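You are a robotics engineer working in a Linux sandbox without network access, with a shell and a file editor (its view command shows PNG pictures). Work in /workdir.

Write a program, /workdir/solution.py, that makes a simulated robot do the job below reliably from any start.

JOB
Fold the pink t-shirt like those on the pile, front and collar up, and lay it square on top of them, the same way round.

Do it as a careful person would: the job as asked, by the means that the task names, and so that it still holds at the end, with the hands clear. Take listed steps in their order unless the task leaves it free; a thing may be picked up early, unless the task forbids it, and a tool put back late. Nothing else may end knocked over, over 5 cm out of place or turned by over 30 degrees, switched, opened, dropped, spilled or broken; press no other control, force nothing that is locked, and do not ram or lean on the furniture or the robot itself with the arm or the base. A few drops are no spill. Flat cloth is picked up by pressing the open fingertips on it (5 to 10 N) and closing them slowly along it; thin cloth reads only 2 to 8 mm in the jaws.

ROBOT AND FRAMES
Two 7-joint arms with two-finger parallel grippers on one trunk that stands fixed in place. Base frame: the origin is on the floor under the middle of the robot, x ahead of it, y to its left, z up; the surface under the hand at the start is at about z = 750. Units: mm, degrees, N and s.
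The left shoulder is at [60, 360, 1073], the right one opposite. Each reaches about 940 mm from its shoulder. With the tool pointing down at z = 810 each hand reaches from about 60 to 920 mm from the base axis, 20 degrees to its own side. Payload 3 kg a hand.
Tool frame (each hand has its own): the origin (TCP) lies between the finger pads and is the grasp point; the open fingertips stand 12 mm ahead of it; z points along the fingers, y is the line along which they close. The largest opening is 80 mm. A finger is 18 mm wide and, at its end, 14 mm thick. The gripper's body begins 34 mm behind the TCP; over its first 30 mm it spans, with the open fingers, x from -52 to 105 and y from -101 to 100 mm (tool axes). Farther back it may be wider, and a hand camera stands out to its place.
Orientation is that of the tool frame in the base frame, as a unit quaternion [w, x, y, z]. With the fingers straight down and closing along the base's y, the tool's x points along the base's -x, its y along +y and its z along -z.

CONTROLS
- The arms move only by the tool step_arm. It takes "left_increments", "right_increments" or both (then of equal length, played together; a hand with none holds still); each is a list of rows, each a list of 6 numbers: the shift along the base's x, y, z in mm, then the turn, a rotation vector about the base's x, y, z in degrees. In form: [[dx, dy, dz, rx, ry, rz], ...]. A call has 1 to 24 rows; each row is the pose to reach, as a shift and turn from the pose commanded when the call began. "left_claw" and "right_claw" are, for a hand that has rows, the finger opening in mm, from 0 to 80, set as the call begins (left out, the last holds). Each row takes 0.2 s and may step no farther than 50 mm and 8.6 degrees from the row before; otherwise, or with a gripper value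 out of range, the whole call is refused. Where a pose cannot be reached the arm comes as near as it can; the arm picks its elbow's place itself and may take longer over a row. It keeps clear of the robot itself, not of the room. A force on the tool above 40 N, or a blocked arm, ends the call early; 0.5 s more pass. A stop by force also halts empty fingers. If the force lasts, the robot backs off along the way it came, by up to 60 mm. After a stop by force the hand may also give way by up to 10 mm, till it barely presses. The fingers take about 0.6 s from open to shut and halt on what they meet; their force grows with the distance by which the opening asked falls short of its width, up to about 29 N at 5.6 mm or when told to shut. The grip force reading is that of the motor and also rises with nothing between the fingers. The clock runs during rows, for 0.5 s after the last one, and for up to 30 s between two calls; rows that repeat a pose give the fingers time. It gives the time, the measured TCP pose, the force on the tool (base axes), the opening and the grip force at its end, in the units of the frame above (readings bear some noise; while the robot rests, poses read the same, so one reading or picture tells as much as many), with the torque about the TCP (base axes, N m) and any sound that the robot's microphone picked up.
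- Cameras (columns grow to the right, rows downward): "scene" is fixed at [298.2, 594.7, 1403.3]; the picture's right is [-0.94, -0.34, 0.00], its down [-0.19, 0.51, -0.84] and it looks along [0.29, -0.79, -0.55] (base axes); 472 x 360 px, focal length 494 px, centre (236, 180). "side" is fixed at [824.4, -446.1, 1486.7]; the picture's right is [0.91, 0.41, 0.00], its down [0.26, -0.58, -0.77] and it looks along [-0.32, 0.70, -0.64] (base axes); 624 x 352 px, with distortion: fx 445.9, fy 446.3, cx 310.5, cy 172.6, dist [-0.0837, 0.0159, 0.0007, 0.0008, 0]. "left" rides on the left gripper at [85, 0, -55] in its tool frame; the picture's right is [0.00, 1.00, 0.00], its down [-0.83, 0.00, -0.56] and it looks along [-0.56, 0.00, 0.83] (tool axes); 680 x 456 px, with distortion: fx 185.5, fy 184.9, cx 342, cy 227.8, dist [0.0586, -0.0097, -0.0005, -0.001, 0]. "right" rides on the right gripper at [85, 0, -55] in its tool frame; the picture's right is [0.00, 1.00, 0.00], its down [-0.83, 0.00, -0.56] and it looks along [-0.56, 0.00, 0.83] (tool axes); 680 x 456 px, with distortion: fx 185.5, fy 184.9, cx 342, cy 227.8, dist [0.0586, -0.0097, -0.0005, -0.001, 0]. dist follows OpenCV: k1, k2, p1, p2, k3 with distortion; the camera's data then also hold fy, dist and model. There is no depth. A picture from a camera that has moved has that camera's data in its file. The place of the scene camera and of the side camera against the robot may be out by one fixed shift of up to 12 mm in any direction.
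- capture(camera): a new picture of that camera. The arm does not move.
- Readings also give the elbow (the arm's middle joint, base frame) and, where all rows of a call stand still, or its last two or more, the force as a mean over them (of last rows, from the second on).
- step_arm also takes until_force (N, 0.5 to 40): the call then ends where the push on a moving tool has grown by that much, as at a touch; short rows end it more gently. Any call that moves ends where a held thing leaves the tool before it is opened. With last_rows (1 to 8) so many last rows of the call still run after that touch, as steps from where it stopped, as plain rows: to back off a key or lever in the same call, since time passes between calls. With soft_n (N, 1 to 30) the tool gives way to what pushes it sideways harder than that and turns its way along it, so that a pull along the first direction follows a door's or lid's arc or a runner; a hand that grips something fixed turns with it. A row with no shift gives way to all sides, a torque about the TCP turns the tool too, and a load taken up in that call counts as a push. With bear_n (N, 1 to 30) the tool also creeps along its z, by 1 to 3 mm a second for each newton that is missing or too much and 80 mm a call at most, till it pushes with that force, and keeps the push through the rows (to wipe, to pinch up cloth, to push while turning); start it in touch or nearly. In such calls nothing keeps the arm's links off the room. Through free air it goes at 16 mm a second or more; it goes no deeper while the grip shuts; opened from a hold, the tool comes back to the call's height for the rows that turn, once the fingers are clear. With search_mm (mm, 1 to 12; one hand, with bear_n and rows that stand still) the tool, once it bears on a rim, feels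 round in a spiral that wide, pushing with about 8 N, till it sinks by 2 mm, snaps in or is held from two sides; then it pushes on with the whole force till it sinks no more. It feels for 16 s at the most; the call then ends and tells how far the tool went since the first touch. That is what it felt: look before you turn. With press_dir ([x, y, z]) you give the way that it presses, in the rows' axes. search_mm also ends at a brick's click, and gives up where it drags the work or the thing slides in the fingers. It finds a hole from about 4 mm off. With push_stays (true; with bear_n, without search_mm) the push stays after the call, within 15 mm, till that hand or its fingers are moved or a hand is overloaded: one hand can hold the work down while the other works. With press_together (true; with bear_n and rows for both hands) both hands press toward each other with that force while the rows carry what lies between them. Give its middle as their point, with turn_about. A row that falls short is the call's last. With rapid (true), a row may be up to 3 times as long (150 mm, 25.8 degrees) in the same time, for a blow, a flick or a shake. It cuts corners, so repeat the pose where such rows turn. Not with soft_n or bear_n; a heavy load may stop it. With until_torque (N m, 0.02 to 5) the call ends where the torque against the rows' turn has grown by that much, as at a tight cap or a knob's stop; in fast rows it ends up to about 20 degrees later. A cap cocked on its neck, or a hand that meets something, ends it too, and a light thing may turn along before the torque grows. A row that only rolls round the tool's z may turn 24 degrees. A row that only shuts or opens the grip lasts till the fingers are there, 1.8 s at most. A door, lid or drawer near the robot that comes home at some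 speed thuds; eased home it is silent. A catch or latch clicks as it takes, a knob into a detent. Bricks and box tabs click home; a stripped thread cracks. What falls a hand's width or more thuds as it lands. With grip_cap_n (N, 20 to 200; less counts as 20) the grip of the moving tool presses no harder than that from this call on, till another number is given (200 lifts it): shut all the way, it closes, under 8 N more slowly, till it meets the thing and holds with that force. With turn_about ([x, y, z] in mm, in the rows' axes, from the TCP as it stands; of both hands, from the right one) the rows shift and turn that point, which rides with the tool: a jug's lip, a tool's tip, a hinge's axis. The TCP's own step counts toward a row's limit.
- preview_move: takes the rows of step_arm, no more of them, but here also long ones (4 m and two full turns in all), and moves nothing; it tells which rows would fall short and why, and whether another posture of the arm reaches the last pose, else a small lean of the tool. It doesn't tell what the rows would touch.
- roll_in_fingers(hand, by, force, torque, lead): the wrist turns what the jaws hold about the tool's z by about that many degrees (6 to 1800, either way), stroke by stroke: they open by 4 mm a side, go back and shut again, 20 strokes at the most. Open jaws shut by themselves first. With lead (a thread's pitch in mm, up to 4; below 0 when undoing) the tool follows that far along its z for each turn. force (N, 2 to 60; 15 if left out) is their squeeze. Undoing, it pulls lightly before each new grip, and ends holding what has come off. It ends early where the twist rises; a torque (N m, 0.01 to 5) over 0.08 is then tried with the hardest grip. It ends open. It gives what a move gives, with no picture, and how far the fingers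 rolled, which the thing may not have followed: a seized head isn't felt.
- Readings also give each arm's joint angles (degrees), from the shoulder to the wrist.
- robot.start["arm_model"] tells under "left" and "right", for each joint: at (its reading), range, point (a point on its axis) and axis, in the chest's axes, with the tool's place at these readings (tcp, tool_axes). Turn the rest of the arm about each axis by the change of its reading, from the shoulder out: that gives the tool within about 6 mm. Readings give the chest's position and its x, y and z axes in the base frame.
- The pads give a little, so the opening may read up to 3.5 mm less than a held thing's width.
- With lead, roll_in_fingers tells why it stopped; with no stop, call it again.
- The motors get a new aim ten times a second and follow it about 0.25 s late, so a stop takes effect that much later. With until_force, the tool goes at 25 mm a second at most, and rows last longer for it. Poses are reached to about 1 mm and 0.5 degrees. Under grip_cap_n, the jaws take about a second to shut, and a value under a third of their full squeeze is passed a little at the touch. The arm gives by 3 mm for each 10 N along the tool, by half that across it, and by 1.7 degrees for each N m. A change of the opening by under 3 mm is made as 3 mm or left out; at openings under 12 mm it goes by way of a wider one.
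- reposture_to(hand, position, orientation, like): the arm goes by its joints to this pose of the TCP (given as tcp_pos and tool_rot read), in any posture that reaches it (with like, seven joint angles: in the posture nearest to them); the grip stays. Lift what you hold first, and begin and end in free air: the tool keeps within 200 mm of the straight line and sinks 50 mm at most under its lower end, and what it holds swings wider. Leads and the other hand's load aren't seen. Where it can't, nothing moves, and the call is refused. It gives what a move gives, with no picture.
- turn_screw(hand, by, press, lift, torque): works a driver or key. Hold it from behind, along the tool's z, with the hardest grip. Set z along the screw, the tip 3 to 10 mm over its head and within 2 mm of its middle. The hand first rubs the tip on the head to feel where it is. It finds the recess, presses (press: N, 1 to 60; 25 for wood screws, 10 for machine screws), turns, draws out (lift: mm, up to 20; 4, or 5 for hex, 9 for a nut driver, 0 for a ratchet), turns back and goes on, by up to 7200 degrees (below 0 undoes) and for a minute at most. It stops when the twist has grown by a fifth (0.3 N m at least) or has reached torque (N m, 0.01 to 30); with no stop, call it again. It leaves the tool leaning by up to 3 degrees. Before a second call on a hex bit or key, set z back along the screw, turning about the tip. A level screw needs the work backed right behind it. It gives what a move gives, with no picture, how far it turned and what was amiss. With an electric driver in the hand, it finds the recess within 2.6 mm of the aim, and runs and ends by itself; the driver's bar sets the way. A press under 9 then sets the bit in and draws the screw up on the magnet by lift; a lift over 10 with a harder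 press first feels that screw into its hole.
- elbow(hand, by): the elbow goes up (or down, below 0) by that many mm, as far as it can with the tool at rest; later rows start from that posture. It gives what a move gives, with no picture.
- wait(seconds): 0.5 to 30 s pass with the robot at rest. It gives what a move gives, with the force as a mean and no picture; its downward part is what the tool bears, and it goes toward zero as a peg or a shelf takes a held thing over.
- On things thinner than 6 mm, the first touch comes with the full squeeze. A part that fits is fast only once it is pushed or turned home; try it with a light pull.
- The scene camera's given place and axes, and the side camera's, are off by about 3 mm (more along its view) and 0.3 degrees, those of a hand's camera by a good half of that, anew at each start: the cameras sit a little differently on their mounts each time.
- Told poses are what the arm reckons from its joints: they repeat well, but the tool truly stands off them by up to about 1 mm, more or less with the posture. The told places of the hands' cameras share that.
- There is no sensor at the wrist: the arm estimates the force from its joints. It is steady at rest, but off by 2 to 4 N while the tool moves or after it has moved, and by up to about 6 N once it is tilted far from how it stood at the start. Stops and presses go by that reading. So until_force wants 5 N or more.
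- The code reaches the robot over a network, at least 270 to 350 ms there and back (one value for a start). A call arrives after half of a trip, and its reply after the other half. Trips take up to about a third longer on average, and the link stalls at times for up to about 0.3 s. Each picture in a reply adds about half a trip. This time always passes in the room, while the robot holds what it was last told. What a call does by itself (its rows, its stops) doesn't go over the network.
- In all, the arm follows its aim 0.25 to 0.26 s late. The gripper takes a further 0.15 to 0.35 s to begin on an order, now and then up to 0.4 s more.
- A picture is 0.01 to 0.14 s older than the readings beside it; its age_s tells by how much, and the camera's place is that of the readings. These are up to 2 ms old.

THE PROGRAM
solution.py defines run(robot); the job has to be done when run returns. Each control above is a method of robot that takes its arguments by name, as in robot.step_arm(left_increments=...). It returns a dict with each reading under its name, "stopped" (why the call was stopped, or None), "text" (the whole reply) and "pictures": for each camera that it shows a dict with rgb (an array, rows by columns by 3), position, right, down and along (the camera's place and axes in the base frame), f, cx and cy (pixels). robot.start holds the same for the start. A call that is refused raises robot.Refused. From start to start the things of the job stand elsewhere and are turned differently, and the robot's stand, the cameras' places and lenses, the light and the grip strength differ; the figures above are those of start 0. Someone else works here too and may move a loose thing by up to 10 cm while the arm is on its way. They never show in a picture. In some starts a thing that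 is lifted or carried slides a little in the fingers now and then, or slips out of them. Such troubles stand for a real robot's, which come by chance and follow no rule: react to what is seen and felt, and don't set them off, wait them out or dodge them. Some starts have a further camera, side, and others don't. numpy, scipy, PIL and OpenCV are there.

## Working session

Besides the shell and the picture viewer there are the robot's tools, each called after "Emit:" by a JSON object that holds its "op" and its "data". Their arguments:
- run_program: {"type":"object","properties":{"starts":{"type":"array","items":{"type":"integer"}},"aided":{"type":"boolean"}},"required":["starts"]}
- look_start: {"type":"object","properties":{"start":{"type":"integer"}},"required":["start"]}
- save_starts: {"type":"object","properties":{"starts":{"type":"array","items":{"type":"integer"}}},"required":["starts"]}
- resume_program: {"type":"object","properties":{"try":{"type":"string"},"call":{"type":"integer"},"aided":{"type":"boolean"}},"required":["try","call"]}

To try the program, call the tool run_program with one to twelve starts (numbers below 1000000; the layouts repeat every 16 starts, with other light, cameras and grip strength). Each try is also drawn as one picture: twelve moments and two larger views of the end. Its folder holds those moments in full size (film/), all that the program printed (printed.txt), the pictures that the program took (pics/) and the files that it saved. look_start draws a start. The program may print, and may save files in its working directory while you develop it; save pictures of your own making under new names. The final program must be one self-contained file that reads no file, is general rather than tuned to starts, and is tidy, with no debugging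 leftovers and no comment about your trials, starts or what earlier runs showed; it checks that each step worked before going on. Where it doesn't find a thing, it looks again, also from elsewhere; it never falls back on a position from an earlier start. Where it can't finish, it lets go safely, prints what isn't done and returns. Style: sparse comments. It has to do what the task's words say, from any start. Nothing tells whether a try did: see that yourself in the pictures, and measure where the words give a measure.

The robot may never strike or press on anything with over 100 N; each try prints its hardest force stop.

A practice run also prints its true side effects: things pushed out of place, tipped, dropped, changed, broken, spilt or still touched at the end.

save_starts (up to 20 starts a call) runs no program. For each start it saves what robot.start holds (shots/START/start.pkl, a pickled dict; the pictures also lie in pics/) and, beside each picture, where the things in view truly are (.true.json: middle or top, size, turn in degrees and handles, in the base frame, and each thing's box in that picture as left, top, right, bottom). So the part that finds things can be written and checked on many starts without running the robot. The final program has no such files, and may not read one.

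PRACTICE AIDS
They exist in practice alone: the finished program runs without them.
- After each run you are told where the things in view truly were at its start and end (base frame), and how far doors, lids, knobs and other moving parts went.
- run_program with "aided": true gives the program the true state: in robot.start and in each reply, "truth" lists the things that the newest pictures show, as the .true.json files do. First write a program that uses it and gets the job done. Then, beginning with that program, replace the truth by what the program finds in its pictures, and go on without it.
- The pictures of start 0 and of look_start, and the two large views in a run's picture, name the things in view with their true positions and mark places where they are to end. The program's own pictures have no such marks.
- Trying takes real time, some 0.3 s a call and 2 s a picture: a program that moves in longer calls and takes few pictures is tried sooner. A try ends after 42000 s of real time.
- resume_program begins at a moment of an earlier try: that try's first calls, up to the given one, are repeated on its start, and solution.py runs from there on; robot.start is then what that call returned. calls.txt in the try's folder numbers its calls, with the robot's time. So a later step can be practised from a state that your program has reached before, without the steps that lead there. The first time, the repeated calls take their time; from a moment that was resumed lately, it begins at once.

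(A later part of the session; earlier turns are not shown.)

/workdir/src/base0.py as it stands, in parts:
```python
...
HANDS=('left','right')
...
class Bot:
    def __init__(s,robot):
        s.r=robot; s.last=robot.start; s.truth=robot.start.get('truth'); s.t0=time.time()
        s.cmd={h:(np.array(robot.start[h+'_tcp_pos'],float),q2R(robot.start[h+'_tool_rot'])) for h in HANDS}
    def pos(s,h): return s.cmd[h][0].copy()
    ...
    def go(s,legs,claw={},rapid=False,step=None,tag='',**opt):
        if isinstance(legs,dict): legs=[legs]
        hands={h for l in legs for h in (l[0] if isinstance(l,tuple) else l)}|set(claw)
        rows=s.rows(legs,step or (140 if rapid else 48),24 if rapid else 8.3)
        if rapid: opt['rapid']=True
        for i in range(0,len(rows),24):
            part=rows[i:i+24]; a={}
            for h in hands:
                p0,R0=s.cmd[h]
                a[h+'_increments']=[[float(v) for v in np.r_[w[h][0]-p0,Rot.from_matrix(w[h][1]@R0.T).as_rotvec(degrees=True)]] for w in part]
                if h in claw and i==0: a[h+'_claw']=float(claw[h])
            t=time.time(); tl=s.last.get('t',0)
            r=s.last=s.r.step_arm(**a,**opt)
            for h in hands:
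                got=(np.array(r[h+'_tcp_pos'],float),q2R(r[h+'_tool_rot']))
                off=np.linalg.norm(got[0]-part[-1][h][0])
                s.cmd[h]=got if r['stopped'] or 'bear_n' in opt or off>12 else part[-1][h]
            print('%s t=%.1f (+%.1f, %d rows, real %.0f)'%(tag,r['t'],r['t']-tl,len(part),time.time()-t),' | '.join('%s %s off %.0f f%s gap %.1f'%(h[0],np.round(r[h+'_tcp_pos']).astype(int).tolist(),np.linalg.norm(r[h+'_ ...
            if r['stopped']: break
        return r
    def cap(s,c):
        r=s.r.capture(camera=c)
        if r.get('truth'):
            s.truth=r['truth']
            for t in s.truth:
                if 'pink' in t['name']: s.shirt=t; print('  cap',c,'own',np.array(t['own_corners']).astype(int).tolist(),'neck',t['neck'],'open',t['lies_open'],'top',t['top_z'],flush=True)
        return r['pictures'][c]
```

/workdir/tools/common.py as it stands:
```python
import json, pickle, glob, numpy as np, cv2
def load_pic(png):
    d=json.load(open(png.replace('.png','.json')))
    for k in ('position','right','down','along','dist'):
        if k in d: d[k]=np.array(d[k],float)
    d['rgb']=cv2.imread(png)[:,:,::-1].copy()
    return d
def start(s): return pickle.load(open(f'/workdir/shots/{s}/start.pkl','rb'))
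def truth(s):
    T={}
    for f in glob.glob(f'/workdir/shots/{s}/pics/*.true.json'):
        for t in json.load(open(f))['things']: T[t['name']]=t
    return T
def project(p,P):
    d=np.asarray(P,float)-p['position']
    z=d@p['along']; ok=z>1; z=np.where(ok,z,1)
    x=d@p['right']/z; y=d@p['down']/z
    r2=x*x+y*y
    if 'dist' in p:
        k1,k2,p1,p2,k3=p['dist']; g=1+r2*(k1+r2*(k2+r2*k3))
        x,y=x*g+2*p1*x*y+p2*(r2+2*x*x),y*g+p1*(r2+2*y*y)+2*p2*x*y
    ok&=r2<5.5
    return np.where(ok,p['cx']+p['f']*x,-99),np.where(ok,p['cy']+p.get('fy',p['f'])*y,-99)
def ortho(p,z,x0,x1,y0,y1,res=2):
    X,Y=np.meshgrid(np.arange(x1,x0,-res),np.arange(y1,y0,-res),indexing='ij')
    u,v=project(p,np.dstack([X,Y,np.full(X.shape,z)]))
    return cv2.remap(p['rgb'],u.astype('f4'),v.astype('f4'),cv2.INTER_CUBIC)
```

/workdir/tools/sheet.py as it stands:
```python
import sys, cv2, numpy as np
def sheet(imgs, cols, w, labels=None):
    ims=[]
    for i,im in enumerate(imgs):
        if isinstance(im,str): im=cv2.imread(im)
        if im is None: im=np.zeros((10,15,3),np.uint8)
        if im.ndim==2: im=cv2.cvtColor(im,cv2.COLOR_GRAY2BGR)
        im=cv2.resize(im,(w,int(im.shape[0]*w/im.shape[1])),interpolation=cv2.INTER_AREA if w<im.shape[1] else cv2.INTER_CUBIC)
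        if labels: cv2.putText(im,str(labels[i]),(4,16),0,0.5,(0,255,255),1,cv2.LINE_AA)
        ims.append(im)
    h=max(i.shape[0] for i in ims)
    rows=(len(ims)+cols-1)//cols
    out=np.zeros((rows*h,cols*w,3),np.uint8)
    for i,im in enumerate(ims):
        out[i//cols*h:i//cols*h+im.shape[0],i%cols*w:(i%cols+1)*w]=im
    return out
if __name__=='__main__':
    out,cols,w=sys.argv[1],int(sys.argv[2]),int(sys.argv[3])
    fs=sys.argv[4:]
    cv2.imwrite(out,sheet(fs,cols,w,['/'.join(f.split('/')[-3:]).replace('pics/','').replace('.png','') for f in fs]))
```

Emit:
{"op": "run_program", "data": {"starts": [0,12,7,10], "aided": true}}

```text
start 0: the program crashed; ended at 45 s after 27 calls; force stops 0; side effects: pink tee is still touched; picture: runs/004_start0/film.png
truly, at the start (base frame, mm): pink t-shirt middle [602.0, 41.0, 772.0], its own corners (two of the hem, then the upper outer ends) [[549.0, 24.0, 753.0], [607.0, 46.0, 752.0], [627.0, -25.0, 751.0], [574.0, 160.0, 751.0]], the middle of its top edge [652.0, 69.0, 752.0], 22% lying open; folded teal t-shirt middle [540.0, -415.0, 781.0], turned -89.0 degrees; folded cream t-shirt middle [550.0, -411.0, 760.0], turned -91.0 degrees; perforated press basket middle [605.0, -660.0, 775.0], turned -90.0 degrees; light switch rocker middle [986.0, 200.0, 1193.0], turned to 7.0 degrees (shut -7.0, open 7.0)
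truly, at the end (base frame, mm): pink t-shirt middle [356.0, 277.0, 768.0], its own corners (two of the hem, then the upper outer ends) [[461.0, 352.0, 758.0], [303.0, 170.0, 722.0], [333.0, 389.0, 727.0], [459.0, 329.0, 771.0]], the middle of its top edge [303.0, 213.0, 789.0], 24% lying open
truly, parts that move: light switch rocker turns from -7 (shut) to 7 (open) degrees: 7 at the start, 7 to 7 on the way, 7 at the end
-1, -22, 0] gap 2.2 | r [668, -220, 1200] off 10 f[0, 23, -1] gap 3.8 
  cap scene own [[625, 229, 1027], [626, -5, 997], [672, -222, 1175], [659, 217, 1044]] neck [667.0, -28.0, 1062.0] open 0.17 top 1204.0
  cap side own [[621, 230, 1028], [614, -6, 999], [672, -222, 1175], [656, 218, 1044]] neck [661.0, -28.0, 1061.0] open 0.17 top 1204.0
stretch t=29.2 (+2.2, 1 rows, real 52) l [668, 268, 1201] off 18 f[-1, -35, 0] gap 1.9 | r [668, -229, 1200] off 16 f[0, 35, 0] gap 4.2 
  cap scene own [[622, 231, 1030], [615, -6, 1007], [673, -231, 1174], [657, 213, 1049]] neck [661.0, -28.0, 1072.0] open 0.18 top 1204.0
  cap side own [[622, 231, 1030], [614, -6, 1007], [673, -231, 1174], [657, 213, 1049]] neck [660.0, -27.0, 1072.0] open 0.18 top 1204.0
lay t=33.9 (+4.7, 12 rows, real 119) l [354, 267, 800] off 10 f[0, -32, 1] gap 1.9 | r [354, -227, 799] off 9 f[2, 31, 0] gap 4.2 
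  cap scene own [[435, 228, 752], [462, -2, 752], [360, -230, 773], [450, 214, 762]] neck [434.0, -27.0, 765.0] open 0.4 top 803.0
  cap side own [[435, 228, 752], [462, -2, 752], [360, -230, 773], [450, 214, 762]] neck [434.0, -27.0, 765.0] open 0.4 top 803.0
look t=40.2 (+6.3, 8 rows, real 230) r [522, -83, 1150] off 17 f[-1, 1, 0] gap 60.2 
  cap right own [[461, 352, 758], [303, 171, 722], [338, 389, 728], [459, 330, 770]] neck [303.0, 215.0, 789.0] open 0.24 top 821.0
above t=43.1 (+2.9, 8 rows, real 90) r [423, 150, 1016] off 350 f[0, 0, 0] gap 36.2 
touch t=44.1 (+1.0, 24 rows, real 54) r [422, 152, 1014] off 118 f[0, 1, 1] gap 36.2 
Traceback (most recent call last):
  File "solution.py", line 99, in run
    pinch(free,corner(2)[:2]+[-16,0],90 if free==R else -90); b.cap(free)
    ~~~~~^^^^^^^^^^^^^^^^^^^^^^^^^^^^^^^^^^^^^^^^^^^^^^^^^^^
  File "solution.py", line 67, in pinch
    b.go({h:((p[0],p[1],752),Rr)},until_force=6,step=5,tag='touch')
    ~~~~^^^^^^^^^^^^^^^^^^^^^^^^^^^^^^^^^^^^^^^^^^^^^^^^^^^^^^^^^^^
  File "solution.py", line 41, in go
    r=s.last=s.r.step_arm(**a,**opt)
             ~~~~~~~~~~~~^^^^^^^^^^^
Refused: row 1 steps farther than a row can; nothing moved

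start 12: the program crashed; ended at 44 s after 29 calls; force stops 0; side effects: pink tee is still touched; picture: runs/004_start12/film.png
truly, at the start (base frame, mm): pink t-shirt middle [607.0, 29.0, 772.0], its own corners (two of the hem, then the upper outer ends) [[558.0, 3.0, 753.0], [611.0, 35.0, 752.0], [643.0, -32.0, 751.0], [558.0, 142.0, 752.0]], the middle of its top edge [651.0, 66.0, 752.0], 22% lying open; folded teal t-shirt middle [540.0, -415.0, 781.0], turned -89.0 degrees; folded cream t-shirt middle [550.0, -411.0, 760.0], turned -91.0 degrees; light switch rocker middle [986.0, 200.0, 1193.0], turned to 7.0 degrees (shut -7.0, open 7.0)
truly, at the end (base frame, mm): pink t-shirt middle [540.0, -249.0, 774.0], its own corners (two of the hem, then the upper outer ends) [[605.0, -308.0, 752.0], [600.0, -302.0, 797.0], [365.0, -283.0, 790.0], [682.0, -228.0, 751.0]], the middle of its top edge [569.0, -267.0, 815.0], 26% lying open; folded teal t-shirt middle [540.0, -415.0, 781.0], turned -89.0 degrees; folded cream t-shirt middle [550.0, -411.0, 760.0], turned -91.0 degrees; black press plate middle [495.0, -675.0, 765.0], turned -90.0 degrees
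truly, parts that move: light switch rocker turns from -7 (shut) to 7 (open) degrees: 7 at the start, 7 to 7 on the way, 7 at the end
[679, -148, 752]] neck [733.0, -264.0, 943.0] open 0.12 top 1203.0
stretch t=28.1 (+2.1, 1 rows, real 31) l [670, 285, 1200] off 0 f[1, 1, 0] gap 0.0 | r [670, -245, 1200] off 0 f[2, -1, 0] gap 2.8 
stretch t=29.1 (+1.0, 1 rows, real 23) l [670, 300, 1200] off 1 f[-1, -1, -1] gap 0.0 | r [670, -260, 1201] off 1 f[1, -1, 0] gap 2.8 
stretch t=30.1 (+1.0, 1 rows, real 20) l [670, 315, 1200] off 1 f[2, 0, -2] gap 0.0 | r [670, -276, 1200] off 1 f[1, 0, 0] gap 2.8 
  cap scene own [[606, -307, 752], [682, -312, 889], [688, -294, 1183], [683, -243, 751]] neck [735.0, -300.0, 944.0] open 0.12 top 1204.0
  cap side own [[606, -307, 752], [686, -305, 889], [690, -293, 1182], [683, -243, 751]] neck [736.0, -274.0, 944.0] open 0.11 top 1204.0
lay t=34.7 (+4.6, 12 rows, real 102) l [349, 305, 800] off 1 f[0, -2, 0] gap 0.0 | r [349, -265, 800] off 1 f[2, -1, 1] gap 2.8 
  cap scene own [[605, -308, 752], [600, -302, 797], [366, -283, 790], [682, -228, 751]] neck [569.0, -267.0, 815.0] open 0.26 top 847.0
  cap side own [[605, -308, 752], [600, -302, 797], [366, -283, 791], [682, -228, 751]] neck [569.0, -267.0, 815.0] open 0.27 top 847.0
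look t=40.5 (+5.8, 8 rows, real 110) l [520, 92, 1151] off 1 f[0, 0, 0] gap 60.3 
  cap left own [[605, -308, 752], [600, -302, 797], [366, -283, 791], [682, -228, 751]] neck [569.0, -267.0, 814.0] open 0.26 top 847.0
above t=42.6 (+2.1, 7 rows, real 31) l [409, -151, 975] off 243 f[1, 0, -1] gap 36.3 
touch t=43.7 (+1.1, 24 rows, real 24) l [409, -151, 975] off 118 f[1, 0, -1] gap 36.3 
Traceback (most recent call last):
  File "solution.py", line 99, in run
    pinch(free,corner(2)[:2]+[-16,0],90 if free==R else -90); b.cap(free)
    ~~~~~^^^^^^^^^^^^^^^^^^^^^^^^^^^^^^^^^^^^^^^^^^^^^^^^^^^
  File "solution.py", line 67, in pinch
    b.go({h:((p[0],p[1],752),Rr)},until_force=6,step=5,tag='touch')
    ~~~~^^^^^^^^^^^^^^^^^^^^^^^^^^^^^^^^^^^^^^^^^^^^^^^^^^^^^^^^^^^
  File "solution.py", line 41, in go
    r=s.last=s.r.step_arm(**a,**opt)
             ~~~~~~~~~~~~^^^^^^^^^^^
Refused: row 1 steps farther than a row can; nothing moved

start 7: the program ran to its end; ended at 13 s after 9 calls; force stops 0; side effects: pink tee is still touched; picture: runs/004_start7/film.png
truly, at the start (base frame, mm): pink t-shirt middle [570.0, -221.0, 772.0], its own corners (two of the hem, then the upper outer ends) [[520.0, -246.0, 753.0], [574.0, -215.0, 752.0], [605.0, -282.0, 751.0], [522.0, -108.0, 751.0]], the middle of its top edge [615.0, -184.0, 752.0], 22% lying open; folded teal t-shirt middle [540.0, -614.0, 781.0], turned -89.0 degrees; folded cream t-shirt middle [550.0, -610.0, 760.0], turned -91.0 degrees
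truly, at the end (base frame, mm): pink t-shirt middle [565.0, -201.0, 788.0], its own corners (two of the hem, then the upper outer ends) [[515.0, -225.0, 753.0], [574.0, -206.0, 752.0], [603.0, -281.0, 751.0], [535.0, -63.0, 757.0]], the middle of its top edge [614.0, -178.0, 753.0], 23% lying open
/workdir/runs/004_start7 Thu Dec 31 02:48:37 2026
short
above t=1.9 (+1.9, 6 rows, real 31) l [400, 350, 1100] off 0 f[3, 0, 0] gap 79.9 | r [526, -117, 780] off 0 f[0, 1, 2] gap 35.6 
touch t=3.6 (+1.7, 6 rows, real 59) r [526, -117, 773] off 21 f[0, 2, 4] gap 35.6 stopped in row 4 (right hand): the force on the tool changed by as muc
shut t=5.2 (+1.6, 1 rows, real 71) r [526, -118, 773] off 1 f[1, 1, 3] gap 0.0 
MISSED
 t=6.7 (+1.5, 1 rows, real 53) r [526, -118, 779] off 2 f[0, 0, 0] gap 36.0 
touch t=8.3 (+1.6, 6 rows, real 44) r [527, -116, 773] off 21 f[1, 0, 4] gap 36.0 stopped in row 4 (right hand): the force on the tool changed by as muc
slow t=10.3 (+2.0, 2 rows, real 83) r [526, -118, 771] off 2 f[1, 0, 7] gap 1.3 
  cap right own [[513, -234, 752], [574, -207, 752], [603, -281, 751], [526, -103, 757]] neck [616.0, -180.0, 752.0] open 0.23 top 813.0
 t=12.3 (+2.0, 3 rows, real 55) r [525, -117, 897] off 3 f[1, 0, 0] gap 1.3 
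  cap right own [[515, -225, 753], [574, -206, 752], [603, -281, 751], [535, -63, 757]] neck [614.0, -178.0, 753.0] open 0.24 top 890.0
Thu Dec 31 02:55:36 2026

start 10: the program ran to its end; ended at 8 s after 6 calls; force stops 0; side effects: pink tee is still touched; picture: runs/004_start10/film.png
truly, at the start (base frame, mm): pink t-shirt middle [550.0, -251.0, 772.0], its own corners (two of the hem, then the upper outer ends) [[496.0, -264.0, 753.0], [555.0, -246.0, 752.0], [570.0, -318.0, 751.0], [529.0, -130.0, 752.0]], the middle of its top edge [602.0, -226.0, 752.0], 22% lying open; folded teal t-shirt middle [490.0, -614.0, 781.0], turned -89.0 degrees; folded cream t-shirt middle [500.0, -610.0, 760.0], turned -91.0 degrees
truly, at the end (base frame, mm): pink t-shirt middle [551.0, -221.0, 786.0], its own corners (two of the hem, then the upper outer ends) [[499.0, -223.0, 752.0], [561.0, -228.0, 752.0], [564.0, -311.0, 751.0], [537.0, -102.0, 753.0]], the middle of its top edge [608.0, -214.0, 752.0], 21% lying open
/workdir/runs/004_start10 Thu Dec 31 02:48:35 2026
short
above t=2.0 (+2.0, 6 rows, real 31) l [400, 350, 1100] off 0 f[1, 0, 0] gap 80.1 | r [530, -140, 781] off 1 f[0, 2, 2] gap 35.7 
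touch t=3.6 (+1.6, 6 rows, real 52) r [531, -140, 774] off 22 f[-2, 3, 6] gap 35.7 stopped in row 4 (right hand): the force on the tool changed by as muc
shut t=5.1 (+1.5, 1 rows, real 68) r [531, -140, 774] off 1 f[-1, 1, 5] gap 1.5 
  cap right own [[493, -255, 752], [555, -239, 752], [568, -317, 751], [528, -119, 759]] neck [602.0, -220.0, 752.0] open 0.23 top 813.0
 t=7.0 (+1.9, 3 rows, real 51) r [530, -141, 898] off 2 f[0, 1, 0] gap 1.5 
  cap right own [[499, -223, 752], [561, -228, 752], [564, -311, 751], [537, -102, 753]] neck [608.0, -214.0, 752.0] open 0.21 top 891.0
Thu Dec 31 02:52:18 2026
```

```bash
cd /workdir; grep -v 'cap s' runs/004_start0/printed.txt | cut -c1-200 | head -24; grep -v 'cap s' runs/004_start12/printed.txt | cut -c1-200 | head -20; ls runs/004_start0/pics/*.png | xargs -n1 basename | tr '\n' ' '; python3 tools/sheet.py v/a.png 4 440 $(ls runs/004_start0/pics/*.png | grep -v 000_)
```

```text
/workdir/runs/004_start0 Thu Dec 31 02:48:35 2026
SS
above t=1.7 (+1.7, 5 rows, real 29) l [577, 146, 780] off 1 f[0, -1, 2] gap 35.8 
touch t=3.4 (+1.7, 6 rows, real 58) l [578, 146, 775] off 23 f[2, 2, 4] gap 35.8 stopped in row 4 (left hand): the force on the tool changed by as much
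shut t=4.9 (+1.5, 1 rows, real 70) l [578, 146, 775] off 1 f[0, 0, 3] gap 1.9 
  cap left own [[547, 30, 751], [607, 51, 752], [625, -24, 751], [573, 166, 759]] neck [653.0, 73.0, 752.0] open 0.22 top 814.0
hang t=9.1 (+4.2, 11 rows, real 113) l [519, -43, 1360] off 62 f[-2, 2, -2] gap 1.9 | r [490, -380, 1100] off 1 f[0, 0, -1] gap 80.0 
drag t=14.0 (+4.9, 13 rows, real 92) l [520, 400, 1000] off 0 f[-1, -2, 0] gap 1.9 | r [489, -170, 1100] off 1 f[-1, 0, 0] gap 80.0 
  cap right own [[494, 384, 800], [538, 238, 763], [600, 168, 751], [477, 355, 811]] neck [496.0, 362.0, 735.0] open 0.2 top 988.0
far 2
above t=17.0 (+3.0, 7 rows, real 73) r [600, 186, 780] off 0 f[0, 0, 1] gap 36.2 
touch t=19.1 (+2.1, 6 rows, real 64) r [600, 187, 767] off 15 f[0, 0, 3] gap 36.2 stopped in row 6 (right hand): the force on the tool changed by as muc
shut t=22.0 (+2.9, 1 rows, real 103) r [600, 186, 767] off 1 f[0, 0, 4] gap 3.5 
  cap right own [[499, 380, 800], [540, 231, 763], [605, 180, 751], [476, 358, 810]] neck [496.0, 362.0, 737.0] open 0.19 top 988.0
diag t=27.0 (+5.0, 17 rows, real 167) l [669, 258, 1200] off 12 f[-1, -22, 0] gap 2.2 | r [668, -220, 1200] off 10 f[0, 23, -1] gap 3.8 
stretch t=29.2 (+2.2, 1 rows, real 52) l [668, 268, 1201] off 18 f[-1, -35, 0] gap 1.9 | r [668, -229, 1200] off 16 f[0, 35, 0] gap 4.2 
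lay t=33.9 (+4.7, 12 rows, real 119) l [354, 267, 800] off 10 f[0, -32, 1] gap 1.9 | r [354, -227, 799] off 9 f[2, 31, 0] gap 4.2 
look t=40.2 (+6.3, 8 rows, real 230) r [522, -83, 1150] off 17 f[-1, 1, 0] gap 60.2 
  cap right own [[461, 352, 758], [303, 171, 722], [338, 389, 728], [459, 330, 770]] neck [303.0, 215.0, 789.0] open 0.24 top 821.0
above t=43.1 (+2.9, 8 rows, real 90) r [423, 150, 1016] off 350 f[0, 0, 0] gap 36.2 
touch t=44.1 (+1.0, 24 rows, real 54) r [422, 152, 1014] off 118 f[0, 1, 1] gap 36.2 
Traceback (most recent call last):
/workdir/runs/004_start12 Thu Dec 31 02:48:35 2026
SH
above t=1.7 (+1.7, 5 rows, real 30) l [564, 129, 780] off 0 f[0, -1, 0] gap 35.6 
touch t=3.4 (+1.7, 6 rows, real 56) l [564, 129, 774] off 22 f[-1, 0, 2] gap 35.6 stopped in row 4 (left hand): the force on the tool changed by as much
shut t=4.8 (+1.4, 1 rows, real 66) l [564, 128, 774] off 1 f[0, -1, 3] gap 1.8 
  cap left own [[553, 11, 751], [610, 40, 752], [641, -31, 751], [560, 146, 760]] neck [651.0, 69.0, 752.0] open 0.23 top 814.0
hang t=8.7 (+3.9, 11 rows, real 102) l [518, -43, 1361] off 62 f[1, 2, -1] gap 1.8 | r [490, -380, 1100] off 1 f[2, -1, 1] gap 80.0 
drag t=13.5 (+4.8, 13 rows, real 96) l [520, 400, 999] off 1 f[0, 0, 1] gap 1.8 | r [490, -170, 1100] off 1 f[2, -2, 0] gap 80.0 
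  cap right own [[494, 414, 800], [535, 267, 755], [611, 204, 751], [480, 351, 815]] neck [577.0, 377.0, 731.0] open 0.18 top 989.0
far 2
above t=16.9 (+3.4, 7 rows, real 125) r [611, 222, 781] off 1 f[0, -1, 2] gap 36.2 
touch t=18.8 (+1.9, 6 rows, real 74) r [610, 222, 767] off 15 f[1, -1, 4] gap 36.2 stopped in row 5 (right hand): the force on the tool changed by as muc
shut t=20.8 (+2.0, 1 rows, real 111) r [611, 221, 767] off 1 f[1, 0, 5] gap 2.8 
  cap right own [[501, 410, 799], [536, 256, 753], [615, 213, 751], [479, 357, 812]] neck [582.0, 367.0, 737.0] open 0.18 top 990.0
diag t=26.0 (+5.2, 18 rows, real 272) l [669, 270, 1199] off 1 f[1, -1, -1] gap 0.0 | r [670, -230, 1199] off 1 f[2, 0, -1] gap 2.8 stopped in row 18 (left hand): the held thing left the tool; the com
stretch t=28.1 (+2.1, 1 rows, real 31) l [670, 285, 1200] off 0 f[1, 1, 0] gap 0.0 | r [670, -245, 1200] off 0 f[2, -1, 0] gap 2.8 
stretch t=29.1 (+1.0, 1 rows, real 23) l [670, 300, 1200] off 1 f[-1, -1, -1] gap 0.0 | r [670, -260, 1201] off 1 f[1, -1, 0] gap 2.8 
stretch t=30.1 (+1.0, 1 rows, real 20) l [670, 315, 1200] off 1 f[2, 0, -2] gap 0.0 | r [670, -276, 1200] off 1 f[1, 0, 0] gap 2.8 
lay t=34.7 (+4.6, 12 rows, real 102) l [349, 305, 800] off 1 f[0, -2, 0] gap 0.0 | r [349, -265, 800] off 1 f[2, -1, 1] gap 2.8 
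look t=40.5 (+5.8, 8 rows, real 110) l [520, 92, 1151] off 1 f[0, 0, 0] gap 60.3 
000_left.png 000_right.png 000_scene.png 000_side.png 004_left.png 007_scene.png 008_side.png 010_right.png 015_right.png 018_scene.png 019_side.png 021_scene.png 022_side.png 024_scene.png 025_side.png 028_right.png 
```

View /workdir/v/a.png

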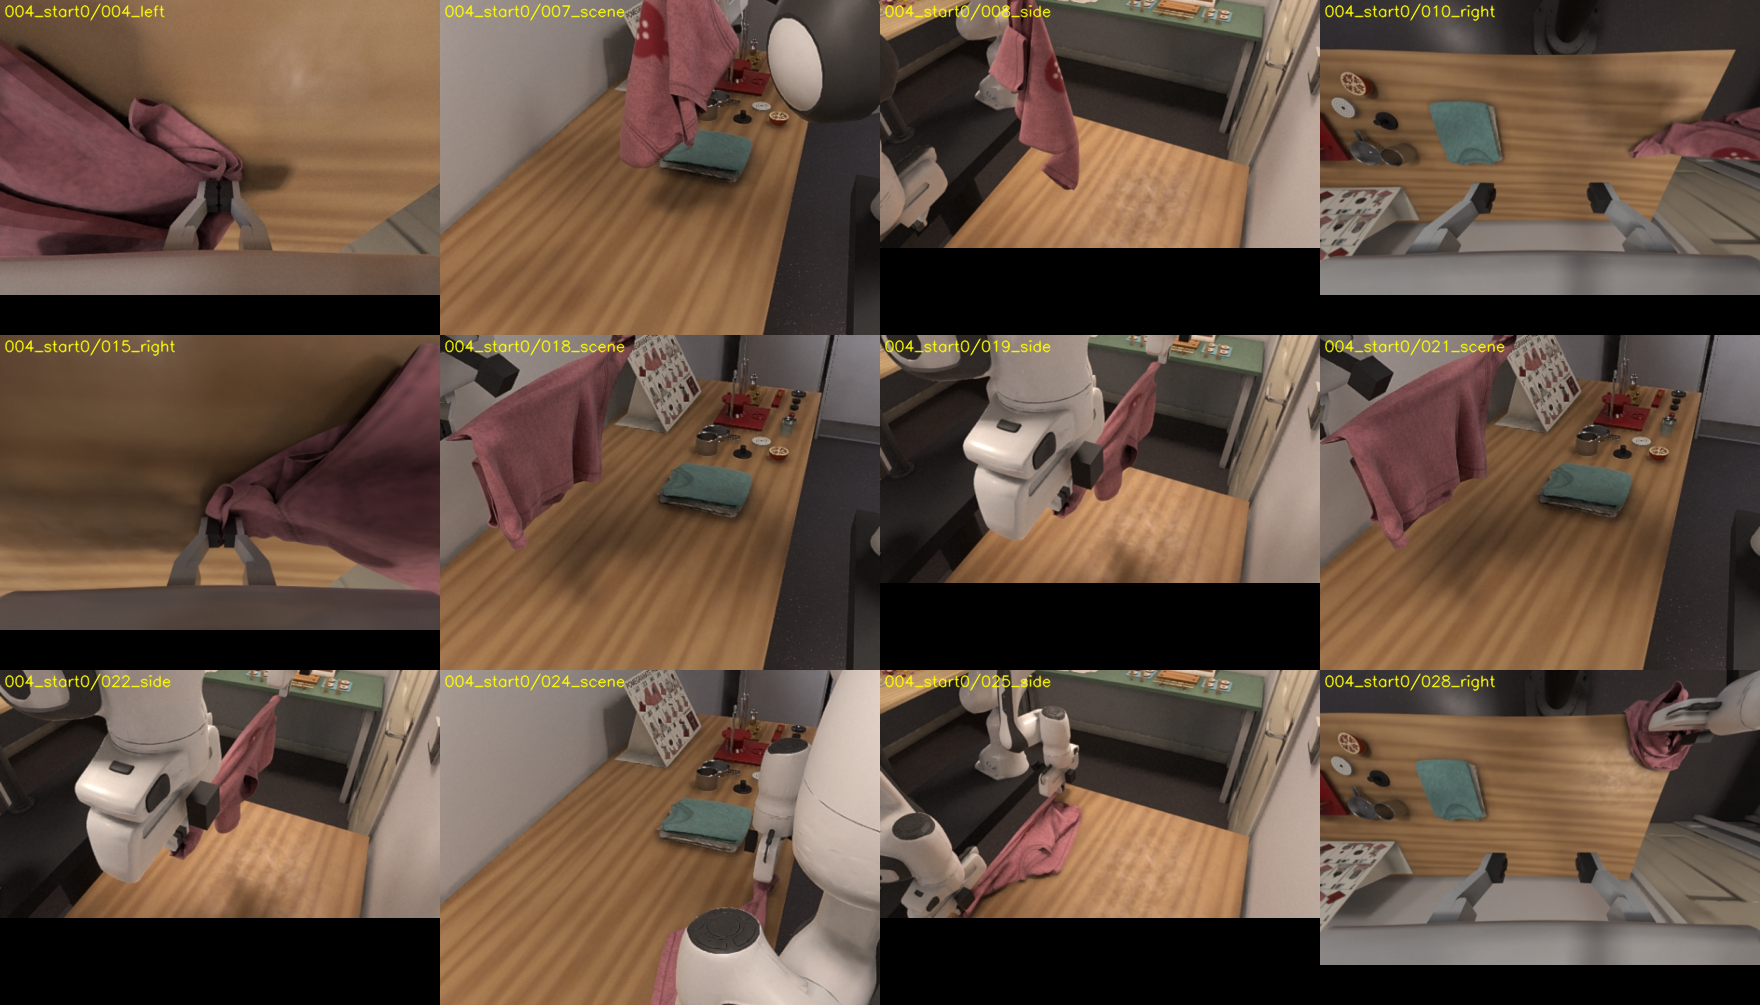

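```bash
cd /workdir
cat > /tmp/a.py <<'EOF'
import sys; sys.path.insert(0,'tools')
from common import *; from sheet import sheet
for s in range(16):
    d=start(s); T=truth(s); p=d['pictures']['right']
    rgb=cv2.GaussianBlur(p['rgb'],(0,0),0.8).astype(float)+4
    a=np.log(rgb[...,0]/rgb[...,1]); b=np.log(rgb[...,2]/rgb[...,1])
    c=np.array(T['pink t-shirt']['centre']); out=[]
    def samp(c,r,z):
        g=np.mgrid[-r:r:4,-r:r:4].reshape(2,-1).T; P=np.c_[g+c[:2],np.full(len(g),z)]
        u,v=project(p,P); u=u.astype(int); v=v.astype(int); ok=(u>=0)&(u<680)&(v>=0)&(v<275)
        if ok.sum()<5: return '   -   '
        return 'a %.2f..%.2f b %.2f..%.2f'%(*np.percentile(a[v[ok],u[ok]],[3,97]),*np.percentile(b[v[ok],u[ok]],[3,97]))
    out.append(samp(c,55,790))
    if 'folded teal t-shirt' in T:
        t=np.array(T['folded teal t-shirt']['centre']); out.append(samp(t,60,792)); out.append(samp((t+c)/2,50,750))
    print(s,' | '.join(out),'| body a %.2f b %.2f'%(a[420:450].mean(),b[420:450].mean()))
EOF
python3 /tmp/a.py
python3 - <<'EOF'
import sys; sys.path.insert(0,'/workdir/tools')
from common import *
p=start(5)['pictures']['right']
im=ortho(p,792,400,680,-850,-570,0.6)
p=start(0)['pictures']['right']
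im2=ortho(p,792,400,680,-555,-275,0.6)
cv2.imwrite('/workdir/v/a.png',np.hstack([im,im2])[:,:,::-1])
EOF
```

```text
0 a 0.35..0.48 b -0.17..0.06 | a -0.26..-0.22 b -0.06..-0.04 | a 0.27..0.31 b -0.38..-0.33 | body a 0.07 b -0.04
1 a 0.42..0.51 b -0.07..0.06 | a -0.26..-0.22 b -0.06..-0.04 | a 0.25..0.31 b -0.39..-0.33 | body a 0.06 b -0.04
2 a 0.33..0.48 b -0.04..0.12 | a -0.31..-0.26 b 0.02..0.04 | a 0.19..0.25 b -0.32..-0.28 | body a -0.02 b 0.05
3 a 0.37..0.57 b 0.07..0.11 | body a -0.00 b 0.02
4 a 0.35..0.49 b 0.01..0.06 |    -    | a 0.21..0.26 b -0.41..-0.35 | body a 0.03 b -0.05
5 a 0.37..0.47 b 0.02..0.07 | a -0.29..-0.23 b -0.04..-0.02 | a 0.24..0.29 b -0.39..-0.34 | body a 0.01 b -0.01
6 a 0.45..0.56 b 0.00..0.05 | a -0.23..-0.17 b -0.07..-0.05 | a 0.25..0.31 b -0.42..-0.36 | body a 0.05 b -0.04
7 a 0.36..0.52 b -0.22..0.07 | a -0.23..-0.18 b -0.01..0.00 | a 0.24..0.28 b -0.39..-0.33 | body a 0.08 b -0.04
8 a 0.35..0.48 b 0.00..0.10 | a -0.30..-0.26 b -0.01..0.01 | a 0.20..0.25 b -0.36..-0.31 | body a 0.02 b -0.02
9 a 0.31..0.44 b -0.19..0.04 | a -0.30..-0.25 b -0.07..-0.05 | a 0.19..0.25 b -0.41..-0.36 | body a -0.01 b -0.04
10 a 0.39..0.47 b -0.07..0.10 | a -0.28..-0.23 b -0.01..0.00 | a 0.23..0.29 b -0.37..-0.31 | body a 0.03 b 0.00
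11 a 0.31..0.52 b -0.21..0.08 | a -0.28..-0.25 b -0.03..-0.02 | a 0.21..0.26 b -0.38..-0.32 | body a 0.02 b -0.01
12 a 0.23..0.44 b -0.26..0.12 | a -0.32..-0.27 b 0.00..0.02 | a 0.22..0.26 b -0.33..-0.28 | body a -0.00 b 0.03
13 a 0.35..0.50 b -0.13..0.07 | a -0.29..-0.24 b -0.04..-0.02 | a 0.21..0.27 b -0.39..-0.34 | body a 0.01 b -0.01
14 a 0.40..0.53 b -0.19..0.00 | a -0.22..-0.18 b -0.10..-0.08 | a 0.26..0.33 b -0.45..-0.41 | body a 0.05 b -0.05
15 a 0.35..0.46 b 0.01..0.13 | a -0.30..-0.25 b 0.02..0.03 | a 0.23..0.27 b -0.32..-0.26 | body a 0.00 b 0.04
```

View /workdir/v/a.png

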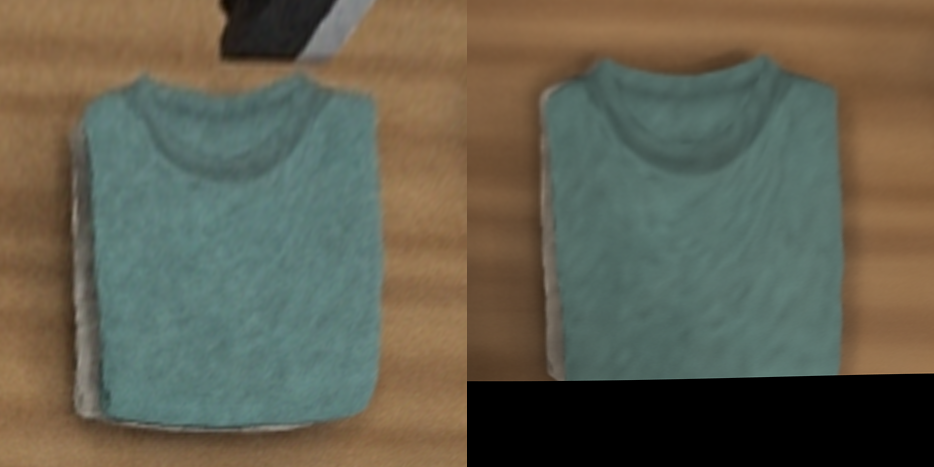

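```bash
cd /workdir; cat > src/core.py <<'EOF'
"""Spread a crumpled t-shirt, fold it and stack it on the pile of folded ones."""
import cv2
import numpy as np
from scipy import ndimage, optimize
from scipy.spatial.transform import Rotation

LEFT, RIGHT = HANDS = ("left", "right")
OTHER = {LEFT: RIGHT, RIGHT: LEFT}
SHOULDER = {LEFT: np.array([60.0, 360.0, 1073.0]), RIGHT: np.array([60.0, -360.0, 1073.0])}
TABLE_Z = 750.0
FINGERTIP = 12.0
REACH = 795.0
DOWN = np.diag([-1.0, 1.0, -1.0])

CELL = 2.0
GRID_X = np.arange(100.0, 1250.0, CELL)
GRID_Y = np.arange(-1000.0, 850.0, CELL)


class Trouble(Exception):
    pass


# ---------------------------------------------------------------- geometry

def unit(v):
    v = np.asarray(v, float)
    return v / max(np.linalg.norm(v), 1e-9)


def heading(v):
    return np.degrees(np.arctan2(v[1], v[0]))


def direction(angle):
    return np.array([np.cos(np.radians(angle)), np.sin(np.radians(angle))])


def normal(v):
    return np.array([-v[1], v[0]])


def wrap(angle, period=360.0):
    return (angle + period / 2) % period - period / 2


def turned(points, angle):
    d = direction(angle)
    return np.asarray(points, float) @ np.array([d, normal(d)])


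def at(xy, height):
    return np.array([xy[0], xy[1], TABLE_Z + height])


def tool(yaw, tilt=0.0):
    """Fingers down, camera behind them as seen along yaw; tilt swings them ahead."""
    return Rotation.from_euler("ZY", [yaw, -tilt], degrees=True).as_matrix() @ DOWN


def bearing(hand, xy):
    return heading(np.asarray(xy)[:2] - SHOULDER[hand][:2])


def spare_reach(hand, xy):
    return REACH - np.linalg.norm(np.asarray(xy)[..., :2] - SHOULDER[hand][:2], axis=-1)


def slack(hand, pos, rot):
    """How far the wrist is from the limit of the stretched arm."""
    arm = pos - 207.0 * rot[:, 2] - SHOULDER[hand]
    along = arm @ rot[:, 2]
    across = np.linalg.norm(arm - along * rot[:, 2])
    return 719.0 - np.hypot(along, across - 88.0)


def air_pose(hand, pos, yaw, tilt=0.0):
    """A pose that leans outward just as far as the reach demands."""
    pos = np.asarray(pos, float)
    axis = np.append(-normal(direction(bearing(hand, pos))), 0.0)
    for lean in range(0, 76, 3):
        rot = Rotation.from_rotvec(axis * lean, degrees=True).as_matrix() @ tool(yaw, tilt)
        if slack(hand, pos, rot) > 22:
            break
    return pos, rot


def jaw_yaw(hand, xy, across):
    """The yaw nearest to the arm's bearing at which the jaws close across the given heading."""
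    natural = bearing(hand, xy)
    return natural + wrap(across - natural, 180.0)


def table_pose(hand, xy, yaw, height):
    """A pose with both fingertips level, at the given height over xy."""
    natural = bearing(hand, xy)
    for share in (0.0, 0.25, 0.5, 0.75, 1.0):
        turn = yaw + share * wrap(natural - yaw)
        for tilt in range(0, 19, 3):
            rot = tool(turn, tilt)
            pos = at(xy, height + 9.0 * np.sin(np.radians(tilt))) - FINGERTIP * rot[:, 2]
            if slack(hand, pos, rot) > 12:
                return pos, rot
    return pos, rot


# ---------------------------------------------------------------- pictures

def project(pic, points):
    d = points - pic["position"]
    depth = d @ pic["along"]
    ahead = depth > 1.0
    depth = np.where(ahead, depth, 1.0)
    x, y = d @ pic["right"] / depth, d @ pic["down"] / depth
    r2 = x * x + y * y
    if "dist" in pic:
        k1, k2, p1, p2, k3 = pic["dist"]
        gain = 1 + r2 * (k1 + r2 * (k2 + r2 * k3))
        x, y = (x * gain + 2 * p1 * x * y + p2 * (r2 + 2 * x * x),
                y * gain + p1 * (r2 + 2 * y * y) + 2 * p2 * x * y)
    ahead &= r2 < 5.5
    u = np.where(ahead, pic["cx"] + pic["f"] * x, -99.0)
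    v = np.where(ahead, pic["cy"] + pic.get("fy", pic["f"]) * y, -99.0)
    return u.astype(np.float32), v.astype(np.float32)


def cells(xy):
    return (np.asarray(xy, float) - [GRID_X[0], GRID_Y[0]]) / CELL


def places(mask):
    return np.argwhere(mask) * CELL + [GRID_X[0], GRID_Y[0]]


def sample(grid, xy, outside=0.0):
    index = np.moveaxis(cells(xy), -1, 0)
    return ndimage.map_coordinates(grid, index.reshape(2, -1), order=1, cval=outside,
                                   output=float).reshape(index.shape[1:])


def drawn(polygon):
    mask = np.zeros((len(GRID_X), len(GRID_Y)), np.uint8)
    cv2.fillPoly(mask, [np.round(cells(polygon)[:, ::-1] * 16).astype(np.int32)], 1, shift=4)
    return mask > 0


def disc(radius):
    size = 2 * int(round(radius / CELL)) + 1
    return cv2.getStructuringElement(cv2.MORPH_ELLIPSE, (size, size))


def opened(mask, radius):
    return cv2.morphologyEx(mask.astype(np.uint8), cv2.MORPH_OPEN, disc(radius)) > 0


def closed(mask, radius):
    return cv2.morphologyEx(mask.astype(np.uint8), cv2.MORPH_CLOSE, disc(radius)) > 0


def grown(mask, radius):
    return cv2.dilate(mask.astype(np.uint8), disc(radius)) > 0


def depth_inside(mask):
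    """Signed distance to the mask's outline in mm, positive inside."""
    inner = cv2.distanceTransform(mask.astype(np.uint8), cv2.DIST_L2, 5)
    outer = cv2.distanceTransform((~mask).astype(np.uint8), cv2.DIST_L2, 5)
    return np.where(mask, inner - 0.5, 0.5 - outer) * CELL


def biggest(mask, within=None):
    count, labels = cv2.connectedComponents(mask.astype(np.uint8))
    sizes = np.bincount(labels[mask if within is None else mask & within], minlength=count)
    if count < 2 or sizes[1:].max() == 0:
        return np.zeros_like(mask)
    return labels == 1 + np.argmax(sizes[1:])


def outline(mask):
    contours, _ = cv2.findContours(mask.astype(np.uint8), cv2.RETR_EXTERNAL, cv2.CHAIN_APPROX_NONE)
    return max(contours, key=len)[:, 0, ::-1] * CELL + [GRID_X[0], GRID_Y[0]]


def area(mask):
    return mask.sum() * CELL ** 2


class View:
    """A picture of a hand camera, laid onto a level plane and sorted by colour."""

    def __init__(self, pic, height=4.0):
        self.pic = pic
        step = 4
        x, y = np.meshgrid(GRID_X[0] + CELL * (np.arange(0, len(GRID_X) + step, step) + (step - 1) / 2),
                           GRID_Y[0] + CELL * (np.arange(0, len(GRID_Y) + step, step) + (step - 1) / 2),
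                           indexing="ij")
        coarse = project(pic, np.dstack([x, y, np.full(x.shape, TABLE_Z + height)]))
        u, v = (cv2.resize(m, None, fx=step, fy=step)[:len(GRID_X), :len(GRID_Y)] for m in coarse)
        rows, columns = pic["rgb"].shape[:2]
        solid = cv2.erode((coarse[0] > -90).astype(np.uint8), np.ones((3, 3), np.uint8))
        solid = cv2.resize(solid, None, fx=step, fy=step, interpolation=cv2.INTER_NEAREST)
        self.seen = ((u > 1) & (u < columns - 2) & (v > 1) & (v < 0.8 * rows)
                     & (solid[:len(GRID_X), :len(GRID_Y)] > 0))
        smooth = cv2.GaussianBlur(pic["rgb"].astype(np.float32), (0, 0), 0.6)
        self.rgb = cv2.remap(smooth, u, v, cv2.INTER_LINEAR)
        log = np.log(self.rgb + 4.0)
        red, blue = log[..., 0] - log[..., 1], log[..., 2] - log[..., 1]
        self.red, self.blue, self.light = red, blue, log.mean(axis=2)
        self.wood = self.seen & (red > 0.1) & (red < 0.5) & (blue < -0.17)
        self.pink = self.seen & (red > 0.24) & (blue >= -0.17) & (self.rgb[..., 0] > 25)
        self.teal = self.seen & (red < -0.11) & (np.abs(blue) < 0.2) & (self.rgb[..., 1] > 35)


# ---------------------------------------------------------------- arms

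class Arms:
    def __init__(self, robot):
        self.robot = robot
        self.last = robot.start
        self.pose = {hand: self.measured(hand) for hand in HANDS}

    def measured(self, hand):
        w, x, y, z = self.last[hand + "_tool_rot"]
        return np.array(self.last[hand + "_tcp_pos"], float), Rotation.from_quat([x, y, z, w]).as_matrix()

    def pos(self, hand):
        return self.pose[hand][0].copy()

    def yaw(self, hand):
        return heading(self.pose[hand][1][:, 1]) - 90.0

    def gap(self, hand):
        return self.last[hand + "_finger_gap"]

    def force(self, hand):
        return np.array(self.last[hand + "_force"], float)

    def shifted(self, hand, shift):
        return self.pose[hand][0] + shift, self.pose[hand][1]

    def rows(self, legs, stride):
        """A leg is {hand: pose}, with an own stride in mm if paired with one, or a number of rows to wait."""
        now, rows = dict(self.pose), []
        for leg in legs:
            if isinstance(leg, int):
                rows += [now] * leg
                continue
            leg, step = leg if isinstance(leg, tuple) else (leg, stride)
            goal = {**now, **leg}
            shift = {h: goal[h][0] - now[h][0] for h in HANDS}
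            turn = {h: Rotation.from_matrix(goal[h][1] @ now[h][1].T).as_rotvec() for h in HANDS}
            swing = np.radians(8.3 if stride <= 50 else 20.0)
            count = int(np.ceil(max(max(np.linalg.norm(shift[h]) / step, np.linalg.norm(turn[h]) / swing, 1)
                                    for h in HANDS)))
            for share in np.arange(1, count + 1) / count:
                rows.append({h: (now[h][0] + share * shift[h],
                                 Rotation.from_rotvec(share * turn[h]).as_matrix() @ now[h][1]) for h in HANDS})
            now = goal
        return rows

    def move(self, legs, jaws=None, stride=48.0, hands=(), **options):
        """Play the legs; returns why the move ended early, or None."""
        jaws = jaws or {}
        hands = set(hands) | set(jaws)
        for leg in legs:
            if not isinstance(leg, int):
                hands |= set(leg[0] if isinstance(leg, tuple) else leg)
        if stride > 50:
            options["rapid"] = True
        rows = self.rows(legs, stride)
        for first in range(0, len(rows), 24):
            part, call = rows[first:first + 24], dict(options)
            for hand in hands:
                pos, rot = self.pose[hand]
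                call[hand + "_increments"] = [
                    [*map(float, row[hand][0] - pos),
                     *map(float, Rotation.from_matrix(row[hand][1] @ rot.T).as_rotvec(degrees=True))]
                    for row in part]
                if first == 0 and hand in jaws:
                    call[hand + "_claw"] = float(jaws[hand])
            self.last = self.robot.step_arm(**call)
            astray = False
            for hand in hands:
                measured = self.measured(hand)
                off = np.linalg.norm(measured[0] - part[-1][hand][0]) > 12
                free = off or self.last["stopped"] or "bear_n" in options
                self.pose[hand] = measured if free else part[-1][hand]
                astray |= bool(off)
            if self.last["stopped"] or (astray and "bear_n" not in options):
                return self.last["stopped"] or "fell short"
        return None

    def picture(self, camera):
        return self.robot.capture(camera=camera)["pictures"][camera]


# ---------------------------------------------------------------- table

class Table:
    """Where the table's top is, and how much of it is free."""

    def __init__(self, views):
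        wood = np.any([v.wood for v in views], axis=0)
        pink = np.any([v.pink for v in views], axis=0)
        top = biggest(opened(closed(wood, 4), 14))
        if area(top) < 1e5:
            raise Trouble("the table is not in view")
        self.top = drawn(cv2.convexHull(outline(top).astype(np.float32))[:, 0])
        shirt = biggest(opened(pink & ~wood & self.top, 10))
        bare = closed(top | (grown(shirt, 30) & self.top), 10)
        self.free = biggest(opened(bare, 90), shirt if shirt.any() else None)
        self.free = grown(self.free, 45) & bare
        self.room = depth_inside(self.free)

    def best_place(self, needs, angles, wish=None):
        """Place a pattern of points; each is (xy, hand that must reach it, room it needs)."""
        spots = np.stack(np.meshgrid(np.arange(250.0, 950.0, 12.0), np.arange(-600.0, 650.0, 12.0)), -1).reshape(-1, 2)
        spots = spots[sample(self.room, spots, -999) > -150]
        best = (-np.inf, None, None)
        for angle in angles:
            margins = []
            for xy, hand, room in needs:
                points = spots + turned(xy, angle)
                if hand:
                    spare = spare_reach(hand, points)
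                    margins += [spare + 25, REACH - spare - 290]
                if room is not None:
                    margins.append(sample(self.room, points, -999) - room)
            score = -25 * np.log(np.exp(-np.clip(margins, -900, 900) / 25).sum(axis=0) + np.exp(-2.5))
            if wish:
                score = score + wish(spots, angle)
            i = np.argmax(score)
            if score[i] > best[0]:
                best = (score[i], spots[i], angle)
        return best
EOF
cat > src/debug.py <<'EOF'

import os, time, re, pickle
START = int((re.findall(r'start(\d+)', os.getcwd()) or [os.environ.get('START', 0)])[-1])
class Spy:
    def __init__(s, robot):
        s.r = robot; s.start = robot.start; s.Refused = robot.Refused; s.t = robot.start.get('t', 0); s.shirt = None; s.n = 0; s.t0 = time.time()
        s.note(robot.start)
    def note(s, r):
        for t in r.get('truth') or []:
            if 'pink' in t['name']: s.shirt = t
    def step_arm(s, **a):
        import sys
        t = time.time(); r = s.r.step_arm(**a); s.n += 1
        f = sys._getframe(2); hs = [h for h in HANDS if h + '_increments' in a]
        print('#%d %s:%d t=%.1f (+%.1f, %d rows, real %.0f)' % (s.n, f.f_code.co_name, f.f_lineno, r['t'], r['t'] - s.t, len(a[hs[0] + '_increments']), time.time() - t),
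              ' | '.join('%s %s f%s g%.1f' % (h[0], np.round(r[h + '_tcp_pos']).astype(int).tolist(), np.round(r[h + '_force']).astype(int).tolist(), r[h + '_finger_gap']) for h in hs).replace(', ', ','), (r['stopped'] or '')[:90], flush=True)
        s.t = r['t']; return r
    def capture(s, camera):
        r = s.r.capture(camera=camera); s.n += 1; s.note(r)
        p = r['pictures'][camera]
        pickle.dump((p, s.shirt), open('cap%03d_%s.pkl' % (s.n, camera), 'wb')) if 'runs' in os.getcwd() else None
        if s.shirt and r.get('truth'):
            print('#%d cap' % s.n, camera, str(np.array(s.shirt['own_corners']).astype(int).tolist()).replace(', ', ','), 'neck', s.shirt['neck'], 'open', s.shirt['lies_open'], 'top', s.shirt['top_z'], flush=True)
        else: print('#%d cap' % s.n, camera, flush=True)
        return r
    def __getattr__(s, k): return getattr(s.r, k)
EOF
cat > /tmp/a.py <<'EOF'
import sys,time; sys.path.insert(0,'tools'); sys.path.insert(0,'src')
from common import start,truth; from sheet import sheet
from core import *
ims=[]
for s in range(16):
    d=start(s); t=time.time()
    vs=[View(d['pictures'][h],0) for h in HANDS]; t1=time.time()
    T=Table(vs); t2=time.time()
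    sc,c,a=T.best_place([((0,0),LEFT,120),((0,0),RIGHT,120)],[0])
    sc2,c2,a2=T.best_place([((160,270),LEFT,40),((160,-270),RIGHT,40),((-160,90),RIGHT,40),((-160,-90),LEFT,40)],range(-60,61,10))
    print(s,'%.2f %.2f %.2f'%(t1-t,t2-t1,time.time()-t2),round(sc),c,round(sc2),c2,a2)
    im=np.where(vs[1].seen[...,None],vs[1].rgb,vs[0].rgb).astype(np.uint8)[:,:,::-1].copy()
    for m,col in((T.top,(255,0,0)),(T.free,(0,255,0))):
        cv2.drawContours(im,cv2.findContours(m.astype(np.uint8),cv2.RETR_LIST,1)[0],-1,col,3)
    ims.append(im[::-1,::-1].copy())
cv2.imwrite('v/a.png',sheet(ims,4,380,list(range(16))))
EOF
python3 /tmp/a.py
```

```text
0 0.13 0.47 0.13 59 [634.   0.] 27 [646. -48.] 0
1 0.20 0.48 0.07 54 [658.   0.] 4 [670. -24.] 0
2 0.17 0.46 0.09 56 [ 550. -144.] 5 [ 574. -252.] 0
3 0.14 0.38 0.06 56 [ 550. -144.] 6 [ 574. -240.] 0
4 0.15 0.53 0.07 14 [622. 192.] -21 [610. 264.] 0
5 0.15 0.52 0.06 52 [ 538. -180.] -5 [ 550. -252.] -10
6 0.15 0.56 0.10 57 [598. -84.] 8 [ 622. -192.] 0
7 0.14 0.70 0.11 59 [ 562. -108.] 19 [ 586. -216.] 0
8 0.10 0.37 0.06 46 [586. 156.] 8 [562. 240.] 0
9 0.09 0.50 0.09 53 [ 586. -132.] -4 [ 610. -228.] 0
10 0.15 0.40 0.06 60 [ 526. -120.] 29 [ 562. -216.] 0
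11 0.11 0.32 0.06 57 [586. -96.] 14 [ 598. -204.] 0
12 0.09 0.34 0.05 61 [610.   0.] 37 [622. -72.] 0
13 0.10 0.38 0.06 52 [634. -72.] -8 [ 646. -192.] 0
14 0.15 0.46 0.08 60 [ 526. -120.] 45 [ 574. -120.] 10
15 0.09 0.28 0.03 46 [ 622. -120.] -18 [ 634. -228.] 0
```

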